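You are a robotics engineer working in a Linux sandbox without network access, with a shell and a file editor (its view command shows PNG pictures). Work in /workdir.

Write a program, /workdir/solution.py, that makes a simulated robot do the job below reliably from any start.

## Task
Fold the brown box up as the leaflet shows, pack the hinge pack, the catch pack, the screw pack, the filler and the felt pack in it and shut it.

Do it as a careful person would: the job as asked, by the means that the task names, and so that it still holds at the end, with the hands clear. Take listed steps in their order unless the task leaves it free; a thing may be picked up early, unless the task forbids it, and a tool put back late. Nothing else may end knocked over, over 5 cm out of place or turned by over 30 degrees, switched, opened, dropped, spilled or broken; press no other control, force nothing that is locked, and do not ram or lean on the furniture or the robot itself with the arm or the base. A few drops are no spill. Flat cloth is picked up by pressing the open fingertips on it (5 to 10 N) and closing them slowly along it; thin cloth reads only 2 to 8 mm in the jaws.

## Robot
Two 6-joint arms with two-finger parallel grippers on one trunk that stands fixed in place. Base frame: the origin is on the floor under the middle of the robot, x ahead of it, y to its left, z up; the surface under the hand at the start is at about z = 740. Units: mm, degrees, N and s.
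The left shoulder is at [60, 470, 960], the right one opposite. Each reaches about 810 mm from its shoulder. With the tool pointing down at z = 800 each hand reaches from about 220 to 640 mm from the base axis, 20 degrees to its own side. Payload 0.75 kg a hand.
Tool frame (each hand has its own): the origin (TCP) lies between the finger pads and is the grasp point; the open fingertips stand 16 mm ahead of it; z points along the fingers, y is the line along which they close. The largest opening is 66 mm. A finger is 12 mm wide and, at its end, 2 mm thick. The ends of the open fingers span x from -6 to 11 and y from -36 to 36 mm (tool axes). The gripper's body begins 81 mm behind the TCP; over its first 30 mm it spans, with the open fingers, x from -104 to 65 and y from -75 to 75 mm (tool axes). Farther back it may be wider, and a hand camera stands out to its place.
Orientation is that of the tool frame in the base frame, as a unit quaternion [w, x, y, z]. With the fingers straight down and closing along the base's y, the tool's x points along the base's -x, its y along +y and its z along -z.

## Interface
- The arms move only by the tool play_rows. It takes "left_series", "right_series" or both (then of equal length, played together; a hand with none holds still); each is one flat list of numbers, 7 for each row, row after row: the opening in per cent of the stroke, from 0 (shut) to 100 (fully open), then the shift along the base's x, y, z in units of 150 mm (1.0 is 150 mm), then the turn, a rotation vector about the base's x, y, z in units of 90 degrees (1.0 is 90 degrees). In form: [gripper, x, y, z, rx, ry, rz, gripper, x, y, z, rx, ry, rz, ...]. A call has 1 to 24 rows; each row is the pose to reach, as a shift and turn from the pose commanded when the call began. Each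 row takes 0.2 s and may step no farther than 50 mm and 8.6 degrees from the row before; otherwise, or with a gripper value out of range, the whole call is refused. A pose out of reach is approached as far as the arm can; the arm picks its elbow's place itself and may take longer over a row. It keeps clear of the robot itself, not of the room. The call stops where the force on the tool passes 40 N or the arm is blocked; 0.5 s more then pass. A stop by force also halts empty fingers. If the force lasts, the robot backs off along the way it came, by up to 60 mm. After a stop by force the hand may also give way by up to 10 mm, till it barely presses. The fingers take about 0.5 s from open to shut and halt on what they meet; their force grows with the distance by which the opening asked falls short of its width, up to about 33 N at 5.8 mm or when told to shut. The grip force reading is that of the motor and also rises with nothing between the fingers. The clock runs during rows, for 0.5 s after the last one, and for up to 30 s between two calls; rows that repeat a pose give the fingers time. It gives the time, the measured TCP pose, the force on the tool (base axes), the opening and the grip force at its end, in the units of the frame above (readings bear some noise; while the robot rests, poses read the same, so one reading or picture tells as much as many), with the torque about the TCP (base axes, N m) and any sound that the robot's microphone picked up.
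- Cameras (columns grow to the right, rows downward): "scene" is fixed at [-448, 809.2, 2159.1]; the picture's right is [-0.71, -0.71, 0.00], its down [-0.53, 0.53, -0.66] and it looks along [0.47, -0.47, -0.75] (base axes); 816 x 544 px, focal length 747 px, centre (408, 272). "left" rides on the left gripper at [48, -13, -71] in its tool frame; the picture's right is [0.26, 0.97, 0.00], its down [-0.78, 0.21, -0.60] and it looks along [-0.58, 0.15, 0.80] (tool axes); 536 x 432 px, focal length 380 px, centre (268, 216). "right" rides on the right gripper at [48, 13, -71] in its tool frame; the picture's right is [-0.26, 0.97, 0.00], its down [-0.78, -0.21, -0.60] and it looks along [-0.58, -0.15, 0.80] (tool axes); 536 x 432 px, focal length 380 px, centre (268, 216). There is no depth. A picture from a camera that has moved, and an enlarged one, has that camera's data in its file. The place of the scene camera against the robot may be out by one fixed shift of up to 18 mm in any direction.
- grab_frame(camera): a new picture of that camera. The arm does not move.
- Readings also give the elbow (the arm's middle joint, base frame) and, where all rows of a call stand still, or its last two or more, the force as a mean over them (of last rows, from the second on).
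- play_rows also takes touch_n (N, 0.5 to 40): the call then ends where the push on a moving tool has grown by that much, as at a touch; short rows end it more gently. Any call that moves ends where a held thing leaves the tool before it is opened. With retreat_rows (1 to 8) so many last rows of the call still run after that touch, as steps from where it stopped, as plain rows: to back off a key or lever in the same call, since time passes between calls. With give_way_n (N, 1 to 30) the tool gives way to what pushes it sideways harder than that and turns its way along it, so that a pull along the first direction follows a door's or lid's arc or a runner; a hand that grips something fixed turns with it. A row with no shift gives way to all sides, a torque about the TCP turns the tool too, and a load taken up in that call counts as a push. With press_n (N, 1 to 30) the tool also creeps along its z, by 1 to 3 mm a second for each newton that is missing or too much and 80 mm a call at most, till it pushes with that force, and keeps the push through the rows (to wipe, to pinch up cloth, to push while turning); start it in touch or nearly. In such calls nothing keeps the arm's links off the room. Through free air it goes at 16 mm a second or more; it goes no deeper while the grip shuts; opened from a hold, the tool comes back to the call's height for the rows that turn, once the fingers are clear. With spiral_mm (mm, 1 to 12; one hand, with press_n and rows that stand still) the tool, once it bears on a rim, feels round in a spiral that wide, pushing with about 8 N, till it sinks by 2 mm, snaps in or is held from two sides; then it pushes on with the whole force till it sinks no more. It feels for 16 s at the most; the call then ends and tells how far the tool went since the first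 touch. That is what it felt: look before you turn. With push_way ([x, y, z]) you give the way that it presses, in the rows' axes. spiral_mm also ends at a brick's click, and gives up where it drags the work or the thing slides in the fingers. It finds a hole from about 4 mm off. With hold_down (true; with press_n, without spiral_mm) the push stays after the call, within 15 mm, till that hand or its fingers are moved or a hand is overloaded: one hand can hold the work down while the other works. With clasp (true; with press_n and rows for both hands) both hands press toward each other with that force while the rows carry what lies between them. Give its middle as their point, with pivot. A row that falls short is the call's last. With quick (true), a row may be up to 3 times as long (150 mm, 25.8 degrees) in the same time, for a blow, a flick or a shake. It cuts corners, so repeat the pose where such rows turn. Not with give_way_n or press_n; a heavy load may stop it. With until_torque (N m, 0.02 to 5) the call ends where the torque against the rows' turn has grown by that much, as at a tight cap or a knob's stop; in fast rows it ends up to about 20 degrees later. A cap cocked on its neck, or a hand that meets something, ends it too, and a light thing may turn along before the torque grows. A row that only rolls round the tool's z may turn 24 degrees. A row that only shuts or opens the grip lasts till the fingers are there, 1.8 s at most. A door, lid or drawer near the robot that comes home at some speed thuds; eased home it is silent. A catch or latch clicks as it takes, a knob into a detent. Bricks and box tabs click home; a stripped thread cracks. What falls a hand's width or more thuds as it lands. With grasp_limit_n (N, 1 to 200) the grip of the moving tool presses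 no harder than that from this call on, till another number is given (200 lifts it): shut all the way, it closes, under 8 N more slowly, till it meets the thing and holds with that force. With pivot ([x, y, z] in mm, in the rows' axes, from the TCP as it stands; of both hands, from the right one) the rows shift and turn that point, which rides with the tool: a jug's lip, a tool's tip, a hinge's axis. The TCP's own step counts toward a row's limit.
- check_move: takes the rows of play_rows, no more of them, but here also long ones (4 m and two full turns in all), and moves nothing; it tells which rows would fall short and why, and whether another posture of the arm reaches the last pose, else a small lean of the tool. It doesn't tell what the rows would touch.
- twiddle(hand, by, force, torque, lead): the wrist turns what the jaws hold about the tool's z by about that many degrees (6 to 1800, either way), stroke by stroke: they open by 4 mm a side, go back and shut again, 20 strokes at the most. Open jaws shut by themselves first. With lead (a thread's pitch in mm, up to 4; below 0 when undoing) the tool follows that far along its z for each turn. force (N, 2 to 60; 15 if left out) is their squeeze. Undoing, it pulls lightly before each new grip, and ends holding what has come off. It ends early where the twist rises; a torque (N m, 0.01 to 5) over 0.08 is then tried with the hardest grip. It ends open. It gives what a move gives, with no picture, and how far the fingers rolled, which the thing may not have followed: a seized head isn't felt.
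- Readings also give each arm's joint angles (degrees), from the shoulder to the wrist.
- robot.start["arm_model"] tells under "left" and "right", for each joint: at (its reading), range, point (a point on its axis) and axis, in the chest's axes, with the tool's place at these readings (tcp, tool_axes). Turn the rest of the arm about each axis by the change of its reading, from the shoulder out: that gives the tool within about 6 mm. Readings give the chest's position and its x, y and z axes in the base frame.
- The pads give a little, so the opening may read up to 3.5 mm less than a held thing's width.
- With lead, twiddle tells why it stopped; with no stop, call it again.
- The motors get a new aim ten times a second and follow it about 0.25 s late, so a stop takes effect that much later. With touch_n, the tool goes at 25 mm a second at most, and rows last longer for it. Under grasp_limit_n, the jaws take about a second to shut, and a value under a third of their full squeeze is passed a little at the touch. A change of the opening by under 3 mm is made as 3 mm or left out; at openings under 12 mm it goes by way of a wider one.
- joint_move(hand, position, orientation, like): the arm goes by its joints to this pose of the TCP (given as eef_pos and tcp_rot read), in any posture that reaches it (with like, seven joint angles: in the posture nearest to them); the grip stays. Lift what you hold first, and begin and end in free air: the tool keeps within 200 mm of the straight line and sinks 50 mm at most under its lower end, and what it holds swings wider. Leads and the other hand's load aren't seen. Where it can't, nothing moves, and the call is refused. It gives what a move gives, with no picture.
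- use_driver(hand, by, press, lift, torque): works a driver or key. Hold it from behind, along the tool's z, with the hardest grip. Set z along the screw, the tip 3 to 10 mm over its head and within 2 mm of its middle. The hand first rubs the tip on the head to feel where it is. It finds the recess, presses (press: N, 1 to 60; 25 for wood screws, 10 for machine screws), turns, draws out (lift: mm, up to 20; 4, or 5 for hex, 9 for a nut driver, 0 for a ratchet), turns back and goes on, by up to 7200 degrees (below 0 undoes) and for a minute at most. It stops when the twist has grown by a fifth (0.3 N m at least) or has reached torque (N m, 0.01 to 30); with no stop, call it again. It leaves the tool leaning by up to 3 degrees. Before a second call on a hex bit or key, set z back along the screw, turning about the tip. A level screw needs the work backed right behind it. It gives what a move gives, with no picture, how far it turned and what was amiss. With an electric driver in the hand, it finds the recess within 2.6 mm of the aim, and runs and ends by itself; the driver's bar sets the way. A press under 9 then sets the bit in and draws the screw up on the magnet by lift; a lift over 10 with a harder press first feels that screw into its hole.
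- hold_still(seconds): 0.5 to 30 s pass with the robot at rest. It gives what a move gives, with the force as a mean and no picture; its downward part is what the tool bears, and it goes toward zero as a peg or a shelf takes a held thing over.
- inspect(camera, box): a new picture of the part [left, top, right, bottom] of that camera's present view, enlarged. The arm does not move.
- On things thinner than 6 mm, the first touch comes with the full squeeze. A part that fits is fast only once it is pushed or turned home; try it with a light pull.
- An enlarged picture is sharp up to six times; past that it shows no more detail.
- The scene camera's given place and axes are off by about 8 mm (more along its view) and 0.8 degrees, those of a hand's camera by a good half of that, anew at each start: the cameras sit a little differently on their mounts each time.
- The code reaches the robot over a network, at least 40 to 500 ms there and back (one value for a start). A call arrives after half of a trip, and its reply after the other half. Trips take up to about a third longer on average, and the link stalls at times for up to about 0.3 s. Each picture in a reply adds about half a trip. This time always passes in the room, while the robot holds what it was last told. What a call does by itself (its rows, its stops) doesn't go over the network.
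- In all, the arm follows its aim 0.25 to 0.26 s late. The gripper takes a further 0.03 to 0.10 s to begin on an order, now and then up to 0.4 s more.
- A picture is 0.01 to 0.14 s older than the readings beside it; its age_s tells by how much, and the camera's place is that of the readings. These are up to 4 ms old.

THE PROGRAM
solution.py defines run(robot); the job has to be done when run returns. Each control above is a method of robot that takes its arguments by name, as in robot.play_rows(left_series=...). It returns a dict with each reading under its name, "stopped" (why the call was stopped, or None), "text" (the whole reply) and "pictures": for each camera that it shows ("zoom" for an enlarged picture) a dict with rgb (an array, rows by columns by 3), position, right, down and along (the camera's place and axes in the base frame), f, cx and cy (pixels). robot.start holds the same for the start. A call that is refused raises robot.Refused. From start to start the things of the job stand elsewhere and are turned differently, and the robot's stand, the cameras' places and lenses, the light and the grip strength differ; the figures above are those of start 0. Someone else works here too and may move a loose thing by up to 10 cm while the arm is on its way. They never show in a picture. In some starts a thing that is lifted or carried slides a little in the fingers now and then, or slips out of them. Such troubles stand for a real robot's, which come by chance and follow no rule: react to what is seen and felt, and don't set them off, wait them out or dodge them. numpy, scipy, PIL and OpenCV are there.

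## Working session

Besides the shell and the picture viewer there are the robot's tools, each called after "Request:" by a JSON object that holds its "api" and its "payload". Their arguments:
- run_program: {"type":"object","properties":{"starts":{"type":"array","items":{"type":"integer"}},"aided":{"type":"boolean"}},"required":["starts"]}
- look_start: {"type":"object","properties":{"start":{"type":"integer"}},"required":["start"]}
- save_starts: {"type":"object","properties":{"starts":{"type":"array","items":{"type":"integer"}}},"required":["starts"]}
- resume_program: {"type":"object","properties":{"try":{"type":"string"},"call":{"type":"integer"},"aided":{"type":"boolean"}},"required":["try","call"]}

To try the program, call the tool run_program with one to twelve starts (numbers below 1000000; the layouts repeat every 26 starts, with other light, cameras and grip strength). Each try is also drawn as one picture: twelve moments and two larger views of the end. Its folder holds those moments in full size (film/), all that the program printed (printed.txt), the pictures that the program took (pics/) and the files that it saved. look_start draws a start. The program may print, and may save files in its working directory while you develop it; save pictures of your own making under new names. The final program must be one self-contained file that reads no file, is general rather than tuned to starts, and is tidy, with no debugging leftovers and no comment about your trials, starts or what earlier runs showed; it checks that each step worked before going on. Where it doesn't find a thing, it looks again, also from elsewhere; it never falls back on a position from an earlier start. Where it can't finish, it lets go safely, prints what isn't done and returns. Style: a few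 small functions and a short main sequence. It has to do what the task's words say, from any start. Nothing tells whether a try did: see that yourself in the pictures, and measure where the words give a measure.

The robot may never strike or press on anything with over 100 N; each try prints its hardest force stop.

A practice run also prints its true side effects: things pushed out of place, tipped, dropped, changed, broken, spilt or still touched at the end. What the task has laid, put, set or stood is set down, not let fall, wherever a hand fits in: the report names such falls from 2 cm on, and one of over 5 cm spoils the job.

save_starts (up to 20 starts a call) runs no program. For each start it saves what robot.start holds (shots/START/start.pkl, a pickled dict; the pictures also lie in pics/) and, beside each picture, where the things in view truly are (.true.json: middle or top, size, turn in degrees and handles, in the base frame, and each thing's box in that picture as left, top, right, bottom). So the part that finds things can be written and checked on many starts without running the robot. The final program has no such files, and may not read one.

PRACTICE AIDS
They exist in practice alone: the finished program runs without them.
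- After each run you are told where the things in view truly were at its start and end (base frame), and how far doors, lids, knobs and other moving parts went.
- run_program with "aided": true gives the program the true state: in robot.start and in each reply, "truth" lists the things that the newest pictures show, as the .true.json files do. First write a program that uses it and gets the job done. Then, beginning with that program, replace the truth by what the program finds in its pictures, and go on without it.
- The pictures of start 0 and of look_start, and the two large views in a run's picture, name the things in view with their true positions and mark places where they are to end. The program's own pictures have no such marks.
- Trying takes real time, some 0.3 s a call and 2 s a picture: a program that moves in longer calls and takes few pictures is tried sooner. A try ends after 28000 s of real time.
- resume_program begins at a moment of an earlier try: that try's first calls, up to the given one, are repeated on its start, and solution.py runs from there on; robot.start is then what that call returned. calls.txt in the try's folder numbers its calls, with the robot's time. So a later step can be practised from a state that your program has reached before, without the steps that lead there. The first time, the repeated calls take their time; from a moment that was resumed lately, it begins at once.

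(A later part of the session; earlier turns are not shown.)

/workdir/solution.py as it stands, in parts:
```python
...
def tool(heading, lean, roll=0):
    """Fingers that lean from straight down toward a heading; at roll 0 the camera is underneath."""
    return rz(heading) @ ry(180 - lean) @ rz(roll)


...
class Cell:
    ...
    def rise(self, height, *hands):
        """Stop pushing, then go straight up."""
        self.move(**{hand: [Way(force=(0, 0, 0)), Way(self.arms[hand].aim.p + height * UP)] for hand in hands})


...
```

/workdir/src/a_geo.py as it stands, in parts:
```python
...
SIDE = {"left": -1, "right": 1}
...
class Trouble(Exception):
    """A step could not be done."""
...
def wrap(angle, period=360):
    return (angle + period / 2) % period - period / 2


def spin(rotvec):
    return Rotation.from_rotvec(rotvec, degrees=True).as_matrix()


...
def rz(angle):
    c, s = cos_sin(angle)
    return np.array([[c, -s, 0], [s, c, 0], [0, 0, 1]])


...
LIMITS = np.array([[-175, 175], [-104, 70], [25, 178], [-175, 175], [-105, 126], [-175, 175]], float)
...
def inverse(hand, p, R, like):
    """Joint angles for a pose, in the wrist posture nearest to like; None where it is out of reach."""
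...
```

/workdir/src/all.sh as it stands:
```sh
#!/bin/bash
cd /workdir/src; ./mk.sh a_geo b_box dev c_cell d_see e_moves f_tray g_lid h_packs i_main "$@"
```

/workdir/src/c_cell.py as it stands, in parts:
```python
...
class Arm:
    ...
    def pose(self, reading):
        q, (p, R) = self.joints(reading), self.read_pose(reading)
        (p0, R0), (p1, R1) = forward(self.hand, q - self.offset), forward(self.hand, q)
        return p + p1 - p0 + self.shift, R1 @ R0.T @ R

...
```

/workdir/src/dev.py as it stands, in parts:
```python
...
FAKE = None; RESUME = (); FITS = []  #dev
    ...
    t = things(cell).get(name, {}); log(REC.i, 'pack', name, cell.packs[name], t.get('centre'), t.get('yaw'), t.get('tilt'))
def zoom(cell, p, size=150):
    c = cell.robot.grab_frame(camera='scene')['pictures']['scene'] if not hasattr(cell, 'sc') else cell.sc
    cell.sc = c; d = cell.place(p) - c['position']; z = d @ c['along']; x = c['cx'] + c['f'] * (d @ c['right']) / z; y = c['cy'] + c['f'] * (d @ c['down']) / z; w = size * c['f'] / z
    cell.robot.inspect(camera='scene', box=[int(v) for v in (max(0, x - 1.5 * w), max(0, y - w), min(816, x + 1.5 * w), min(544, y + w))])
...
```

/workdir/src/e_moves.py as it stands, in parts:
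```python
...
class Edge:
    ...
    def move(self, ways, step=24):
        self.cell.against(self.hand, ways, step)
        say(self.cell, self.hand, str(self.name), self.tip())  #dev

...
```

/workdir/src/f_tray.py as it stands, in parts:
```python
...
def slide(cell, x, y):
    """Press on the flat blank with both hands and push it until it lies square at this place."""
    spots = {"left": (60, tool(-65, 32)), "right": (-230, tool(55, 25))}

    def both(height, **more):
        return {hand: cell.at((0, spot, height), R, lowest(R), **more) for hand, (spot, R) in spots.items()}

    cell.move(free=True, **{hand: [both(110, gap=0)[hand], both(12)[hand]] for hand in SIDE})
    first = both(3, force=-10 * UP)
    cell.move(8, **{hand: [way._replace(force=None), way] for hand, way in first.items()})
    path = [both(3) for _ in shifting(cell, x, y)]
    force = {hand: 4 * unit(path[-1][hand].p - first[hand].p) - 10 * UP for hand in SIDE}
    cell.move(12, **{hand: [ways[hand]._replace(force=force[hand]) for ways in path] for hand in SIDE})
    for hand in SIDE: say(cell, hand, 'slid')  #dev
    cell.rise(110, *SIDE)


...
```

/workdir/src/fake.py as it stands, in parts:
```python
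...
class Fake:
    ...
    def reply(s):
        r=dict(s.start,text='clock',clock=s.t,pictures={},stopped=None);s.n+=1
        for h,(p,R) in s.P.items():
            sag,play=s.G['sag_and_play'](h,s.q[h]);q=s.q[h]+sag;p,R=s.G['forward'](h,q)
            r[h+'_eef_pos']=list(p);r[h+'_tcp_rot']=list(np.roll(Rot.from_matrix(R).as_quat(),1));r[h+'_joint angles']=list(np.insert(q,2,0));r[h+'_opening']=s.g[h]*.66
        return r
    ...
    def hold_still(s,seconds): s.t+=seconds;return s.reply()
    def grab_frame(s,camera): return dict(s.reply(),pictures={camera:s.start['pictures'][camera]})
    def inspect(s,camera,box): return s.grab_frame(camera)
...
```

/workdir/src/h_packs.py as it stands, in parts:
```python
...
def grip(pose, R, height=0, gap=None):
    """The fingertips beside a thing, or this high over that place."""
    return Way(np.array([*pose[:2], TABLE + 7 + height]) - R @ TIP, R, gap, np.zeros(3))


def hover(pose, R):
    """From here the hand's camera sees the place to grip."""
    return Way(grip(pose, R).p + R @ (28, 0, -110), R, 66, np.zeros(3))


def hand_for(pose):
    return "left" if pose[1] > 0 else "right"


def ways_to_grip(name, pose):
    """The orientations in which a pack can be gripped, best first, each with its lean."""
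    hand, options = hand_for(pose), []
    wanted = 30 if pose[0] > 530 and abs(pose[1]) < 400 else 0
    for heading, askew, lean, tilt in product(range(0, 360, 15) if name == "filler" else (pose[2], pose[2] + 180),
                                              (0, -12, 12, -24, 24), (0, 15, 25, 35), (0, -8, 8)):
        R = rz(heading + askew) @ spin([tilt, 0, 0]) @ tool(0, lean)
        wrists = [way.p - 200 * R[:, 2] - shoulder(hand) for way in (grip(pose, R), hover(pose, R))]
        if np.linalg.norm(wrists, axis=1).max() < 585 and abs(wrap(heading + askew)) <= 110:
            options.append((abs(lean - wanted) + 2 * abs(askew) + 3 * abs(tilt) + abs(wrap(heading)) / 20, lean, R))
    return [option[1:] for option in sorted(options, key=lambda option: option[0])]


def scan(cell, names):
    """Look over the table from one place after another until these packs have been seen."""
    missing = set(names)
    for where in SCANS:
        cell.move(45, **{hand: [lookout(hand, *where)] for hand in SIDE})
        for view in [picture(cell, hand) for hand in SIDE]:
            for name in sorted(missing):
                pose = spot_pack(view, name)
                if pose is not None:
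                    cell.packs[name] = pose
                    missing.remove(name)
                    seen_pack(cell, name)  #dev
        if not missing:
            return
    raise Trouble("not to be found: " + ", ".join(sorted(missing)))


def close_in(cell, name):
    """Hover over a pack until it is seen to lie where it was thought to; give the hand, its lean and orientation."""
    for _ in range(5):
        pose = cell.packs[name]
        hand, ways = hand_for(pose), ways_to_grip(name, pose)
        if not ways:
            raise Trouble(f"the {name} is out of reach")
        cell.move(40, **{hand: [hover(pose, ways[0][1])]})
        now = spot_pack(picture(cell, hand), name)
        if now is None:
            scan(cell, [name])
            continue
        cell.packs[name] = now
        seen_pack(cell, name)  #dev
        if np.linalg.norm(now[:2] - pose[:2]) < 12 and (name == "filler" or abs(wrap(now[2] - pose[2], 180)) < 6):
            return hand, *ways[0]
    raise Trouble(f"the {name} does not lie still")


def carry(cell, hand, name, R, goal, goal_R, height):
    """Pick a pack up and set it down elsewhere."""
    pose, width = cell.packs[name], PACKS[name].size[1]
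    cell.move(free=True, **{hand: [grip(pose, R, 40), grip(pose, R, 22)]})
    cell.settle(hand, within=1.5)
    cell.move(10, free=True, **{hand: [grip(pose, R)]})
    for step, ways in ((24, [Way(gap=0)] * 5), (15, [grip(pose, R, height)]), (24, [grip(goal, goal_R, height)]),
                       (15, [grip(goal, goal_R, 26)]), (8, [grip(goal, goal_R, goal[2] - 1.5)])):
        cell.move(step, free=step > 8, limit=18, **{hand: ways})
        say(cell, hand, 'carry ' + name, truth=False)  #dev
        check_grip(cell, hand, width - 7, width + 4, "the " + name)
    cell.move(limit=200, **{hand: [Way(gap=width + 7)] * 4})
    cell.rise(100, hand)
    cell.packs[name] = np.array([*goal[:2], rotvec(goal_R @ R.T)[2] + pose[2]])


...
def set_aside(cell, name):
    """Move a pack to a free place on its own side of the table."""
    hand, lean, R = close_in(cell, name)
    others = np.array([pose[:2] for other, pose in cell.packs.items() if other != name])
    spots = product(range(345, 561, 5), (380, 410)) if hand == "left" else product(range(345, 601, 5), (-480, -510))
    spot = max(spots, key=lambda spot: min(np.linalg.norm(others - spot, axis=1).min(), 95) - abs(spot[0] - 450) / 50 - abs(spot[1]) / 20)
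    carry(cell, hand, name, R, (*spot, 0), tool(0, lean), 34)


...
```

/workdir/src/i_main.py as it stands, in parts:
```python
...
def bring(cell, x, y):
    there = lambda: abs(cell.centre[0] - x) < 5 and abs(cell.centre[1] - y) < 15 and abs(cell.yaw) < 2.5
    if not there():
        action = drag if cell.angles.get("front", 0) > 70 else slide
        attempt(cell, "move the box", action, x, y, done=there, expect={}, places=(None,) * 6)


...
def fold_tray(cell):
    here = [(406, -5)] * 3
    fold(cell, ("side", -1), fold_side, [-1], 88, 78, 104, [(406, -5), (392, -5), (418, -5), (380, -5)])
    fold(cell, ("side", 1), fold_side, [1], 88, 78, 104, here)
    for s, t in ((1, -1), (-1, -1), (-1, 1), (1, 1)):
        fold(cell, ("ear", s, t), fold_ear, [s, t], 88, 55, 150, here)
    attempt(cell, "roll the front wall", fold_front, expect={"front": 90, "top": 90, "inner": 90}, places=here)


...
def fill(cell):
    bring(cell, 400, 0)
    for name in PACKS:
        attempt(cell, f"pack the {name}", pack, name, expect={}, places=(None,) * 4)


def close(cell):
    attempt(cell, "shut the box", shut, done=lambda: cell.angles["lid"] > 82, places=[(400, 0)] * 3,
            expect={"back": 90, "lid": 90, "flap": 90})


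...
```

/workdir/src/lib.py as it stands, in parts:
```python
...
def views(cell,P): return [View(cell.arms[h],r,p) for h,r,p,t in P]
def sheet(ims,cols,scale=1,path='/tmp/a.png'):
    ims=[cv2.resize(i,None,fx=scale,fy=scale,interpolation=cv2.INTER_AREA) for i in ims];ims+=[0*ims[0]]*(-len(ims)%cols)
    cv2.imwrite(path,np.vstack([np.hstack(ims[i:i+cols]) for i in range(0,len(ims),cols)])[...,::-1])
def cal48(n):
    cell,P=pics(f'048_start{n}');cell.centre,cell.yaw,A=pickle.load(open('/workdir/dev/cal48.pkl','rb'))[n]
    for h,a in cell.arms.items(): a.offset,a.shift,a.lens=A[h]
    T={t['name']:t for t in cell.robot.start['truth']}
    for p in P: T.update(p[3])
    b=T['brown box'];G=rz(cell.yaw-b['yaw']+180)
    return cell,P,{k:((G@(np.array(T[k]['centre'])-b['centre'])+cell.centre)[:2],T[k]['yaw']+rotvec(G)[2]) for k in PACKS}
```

```bash
cd /workdir/src; python3 - <<'E'
def rep(f,*pairs):
    s=open(f).read()
    for a,b in pairs:
        assert a in s,(f,a); s=s.replace(a,b)
    open(f,'w').write(s)
rep('f_tray.py',('(60, tool(-65, 32)), "right": (-230, tool(55, 25))','(60, tool(-85, 32)), "right": (-230, tool(90, 28))'))
rep('h_packs.py',('cell.rise(100, hand)','cell.rise(75, hand)'))
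rep('i_main.py',('bring(cell, 400, 0)','bring(cell, 390, 0)'),('[(400, 0)] * 3','[(390, 0)] * 3'),('abs(cell.centre[1] - y) < 15','abs(cell.centre[1] - y) < 9'),('here = [(406, -5)] * 3','here = [(407, -5)] * 3'),('[(406, -5), (392','[(407, -5), (392'))
E
cat >> lib.py <<'E'
def rep(f,*pairs):
    f='/workdir/src/'+f;s=open(f).read()
    for a,b in pairs:
        assert a in s,(f,a); s=s.replace(a,b)
    open(f,'w').write(s)
E
./all.sh; (for n in 0 2 3 4 5 6 7 8 9 10; do echo "== $n"; python3 fake.py $n slide set_aside scan 2>&1 | grep -v settle | cut -c1-160 | awk 'NR<=4 || /fake ok|Stopped|While|Error/'; done > /tmp/f1.txt &  for n in 11 12 13 14 15 16 17 18 19; do echo "== $n"; python3 fake.py $n slide set_aside scan 2>&1 | grep -v settle| cut -c1-160 | awk 'NR<=4 || /fake ok|Stopped|While|Error/'; done > /tmp/f2.txt; wait); cat /tmp/f1.txt /tmp/f2.txt | paste -sd' ' | sed 's/== /\n/g; s/make_room:[0-9]*\///g'
```

```text
0 Traceback (most recent call last):   File "/workdir/src/fake.py", line 63, in <module>     import os;os.makedirs('/tmp/fk',exist_ok=True);os.chdir('/tmp/fk');g['run'](f);print('fake ok',f.t,f.n)                                                                        ~~~~~~~~^^^ KeyError: 'scene' 
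2 69 set_aside:1149/carry:1130 {'r sing': 2} 70 set_aside:1149/carry:1130 {'r sing': 4} JOINTS 70 right [ -2.8   4.6 150.8 -44.9  -1.8  42.3] [ -2.8   6.5 151.  -19.2  -3.9  16.6] 71 set_aside:1149/carry:1130 {'r sing': 6} fake ok 1064.799999999999 530 
3 fake ok 1078.699999999999 537 
4 fake ok 1053.8999999999996 525 
5 fake ok 1054.9999999999993 522 
6 69 set_aside:1149/carry:1130 {'r sing': 8} 70 set_aside:1149/carry:1130 {'r sing': 6} 71 set_aside:1149/carry:1130 {'r sing': 1} 72 set_aside:1149/carry:1133 {'r sing': 1} fake ok 1067.6999999999991 529 
7 69 set_aside:1149/carry:1130 {'r sing': 1} 70 set_aside:1149/carry:1130 {'r sing': 4} JOINTS 70 right [ -2.8   4.6 150.8 -44.9  -1.8  42.3] [ -2.8   6.5 151.  -19.1  -3.9  16.5] 71 set_aside:1149/carry:1130 {'r sing': 6} fake ok 1061.299999999999 527 
8 JOINTS 73 left [  19.3   19.3  137.6 -101.7    8.2  119.4] [ 19.3  15.2 137.6 -74.2   8.3  91.6] 80 set_aside:1149/carry:1127 {'r joints': 6} 81 set_aside:1149/carry:1130 {'r joints': 6} 82 set_aside:1149/carry:1130 {'r joints': 7} fake ok 1060.1999999999994 524 
9 70 set_aside:1149/carry:1130 {'r sing': 0} JOINTS 70 right [  0.5   6.8 146.8 -19.6   0.4  20.1] [ -2.8   4.6 150.8 -44.9  -1.8  42.3] 71 set_aside:1149/carry:1130 {'r sing': 4} JOINTS 71 right [ -2.8   4.6 150.8 -44.9  -1.8  42.3] [ -2.8   6.5 151.  -19.1  -3.9  16.5] fake ok 1070.499999999999 529 
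10 80 set_aside:1149/carry:1127 {'l joints': 6} 81 set_aside:1149/carry:1130 {'l joints': 6} 82 set_aside:1149/carry:1130 {'l joints': 7} 85 set_aside:1149/carry:1130 {'l sing': 8} fake ok 1065.6999999999994 531 
11 79 set_aside:1149/carry:1127 {'r joints': 8} 80 set_aside:1149/carry:1130 {'r joints': 8} 82 set_aside:1149/carry:1130 {'r sing': 4} 83 set_aside:1149/carry:1130 {'r sing': 3} fake ok 1063.0999999999992 523 
12 JOINTS 87 left [  23.5   10.8  147.3 -102.4   10.   124. ] [ 23.5   6.2 147.1 -74.6  10.1  95.8] fake ok 1058.0999999999992 527 
13 fake ok 1057.2999999999993 529 
14 71 set_aside:1149/carry:1130 {'l sing': 8} 72 set_aside:1149/carry:1133 {'l sing': 8} 73 set_aside:1149/carry:1134/rise:450 {'l sing': 8} 83 set_aside:1149/carry:1130 {'r sing': 2} fake ok 1081.8999999999992 541 
15 fake ok 1029.7999999999995 502 
16 77 bring:1203/slide:807 {'r sing': 7} 78 bring:1203/slide:810 {'r sing': 8} fake ok 1036.6999999999994 509 
17 fake ok 1054.0999999999995 521 
18 71 set_aside:1149/carry:1130 {'r sing': 5} 72 set_aside:1149/carry:1133 {'r sing': 5} 73 set_aside:1149/carry:1134/rise:450 {'r sing': 5} 94 set_aside:1149/carry:1127 {'r joints': 6} fake ok 1081.2999999999988 539 
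19 80 set_aside:1149/carry:1127 {'r joints': 7} 81 set_aside:1149/carry:1130 {'r joints': 7} 83 set_aside:1149/carry:1130 {'r sing': 7} 84 set_aside:1149/carry:1130 {'r sing': 6} fake ok 1056.2999999999993 527
```

```bash
cd /workdir/src; python3 - <<'E'
exec(open('lib.py').read())
s=open('h_packs.py').read();a=s.index('def ways_to_grip');b=s.index('def scan')
s=s[:a]+'''def in_reach(hand, way):
    """Whether a pose lies well within an arm's reach, with its wrist bent."""
    q = inverse(hand, way.p, way.R, (0, 0, 90, 0, 70, 0))
    return q is not None and q[2] > 40 and q[4] > 14 and (np.abs(q - LIMITS.T) > 5).all()


def way_to_grip(name, pose):
    """The lean and orientation of the best grip on a pack; far off or by the leaflet the hand leans."""
    hand, wanted = hand_for(pose), 30 if pose[0] > 530 and abs(pose[1]) < 400 else 0
    headings = range(0, 360, 15) if name == "filler" else (pose[2], pose[2] + 180)
    options = sorted((abs(lean - wanted) + 2 * abs(askew) + 3 * abs(tilt) + abs(wrap(heading - SIDE[hand] * (30 - wanted))) / 10,
                      heading + askew, lean, tilt)
                     for heading, askew, lean, tilt in product(headings, (0, -12, 12, -24, 24), (0, 15, 25, 35), (0, -8, 8)))
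    for _, heading, lean, tilt in options:
        R = rz(heading) @ spin([tilt, 0, 0]) @ tool(0, lean)
        if in_reach(hand, grip(pose, R)) and in_reach(hand, hover(pose, R)):
            return lean, R
    raise Trouble(f"the {name} is out of reach")


'''+s[b:]
open('h_packs.py','w').write(s)
rep('h_packs.py',('''        hand, ways = hand_for(pose), ways_to_grip(name, pose)
        if not ways:
            raise Trouble(f"the {name} is out of reach")
        cell.move(40, **{hand: [hover(pose, ways[0][1])]})''','''        hand, (lean, R) = hand_for(pose), way_to_grip(name, pose)
        cell.move(40, **{hand: [hover(pose, R)]})'''),('return hand, *ways[0]','return hand, lean, R'),('(*spot, 0), tool(0, lean), 34','(*spot, 0), tool(80 * SIDE[hand], lean), 34'))
rep('fake.py',("return dict(s.reply(),pictures={camera:s.start['pictures'][camera]})","return dict(s.reply(),pictures={camera:s.start['pictures'].get(camera)})"))
rep('dev.py',("def zoom(cell, p, size=150):\n","def zoom(cell, p, size=150):\n    if FAKE or isinstance(cell.robot, Mirror): return\n"))
E
./all.sh; cat > fk.sh <<'E'
#!/bin/bash
# fk.sh "starts" functions... : dry runs on two cores, short output
cd /workdir/src; S=$1; shift
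echo $S | tr ' ' '\n' | xargs -P2 -I{} sh -c "python3 fake.py {} $* 2>&1 | grep -v settle | cut -c1-160 | awk 'NR<=4 || /fake ok|Stopped|While|Error/' | paste -sd' ' | sed 's/^/{}: /; s/make_room:[0-9]*\///g'"
E
chmod +x fk.sh; ./fk.sh "$(seq 0 19)" set_aside pack
```

```text
1: fake ok 1046.7999999999993 520
0: fake ok 1152.0999999999992 559
2: fake ok 1063.399999999999 528
3: fake ok 1065.999999999999 534
4: fake ok 1045.8999999999994 519
5: fake ok 1064.2999999999993 523
6: fake ok 1057.6999999999994 525
7: fake ok 1059.6999999999991 525
8: 77 set_aside:1155/carry:1131 {'r joints': 8} 81 set_aside:1155/carry:1133 {'r joints': 5} 82 set_aside:1155/carry:1136 {'r joints': 5} 83 set_aside:1155/carry:1136 {'r joints': 7} fake ok 1053.7999999999995 522
9: fake ok 1062.6999999999991 525
10: 80 set_aside:1155/carry:1133 {'l joints': 6} 81 set_aside:1155/carry:1136 {'l joints': 6} 82 set_aside:1155/carry:1136 {'l joints': 7} fake ok 1056.5999999999992 528
11: 79 set_aside:1155/carry:1133 {'r joints': 8} 80 set_aside:1155/carry:1136 {'r joints': 8} fake ok 1049.8999999999994 519
12: fake ok 1057.6999999999994 525
13: fake ok 1051.3999999999996 526
15: fake ok 1016.3999999999994 498
14: 90 set_aside:1155/carry:1131 {'r joints': 8} 94 set_aside:1155/carry:1133 {'r joints': 6} 95 set_aside:1155/carry:1136 {'r joints': 6} 96 set_aside:1155/carry:1136 {'r joints': 7} fake ok 1075.299999999999 539
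16: fake ok 1040.2999999999993 509
17: fake ok 1052.2999999999995 519
18: 76 set_aside:1155/carry:1131 {'l joints': 8} 80 set_aside:1155/carry:1133 {'l joints': 6} 81 set_aside:1155/carry:1136 {'l joints': 6} 82 set_aside:1155/carry:1136 {'l joints': 7} fake ok 1069.0999999999988 537
19: 80 set_aside:1155/carry:1133 {'r joints': 7} 81 set_aside:1155/carry:1136 {'r joints': 7} fake ok 1050.7999999999995 524
```

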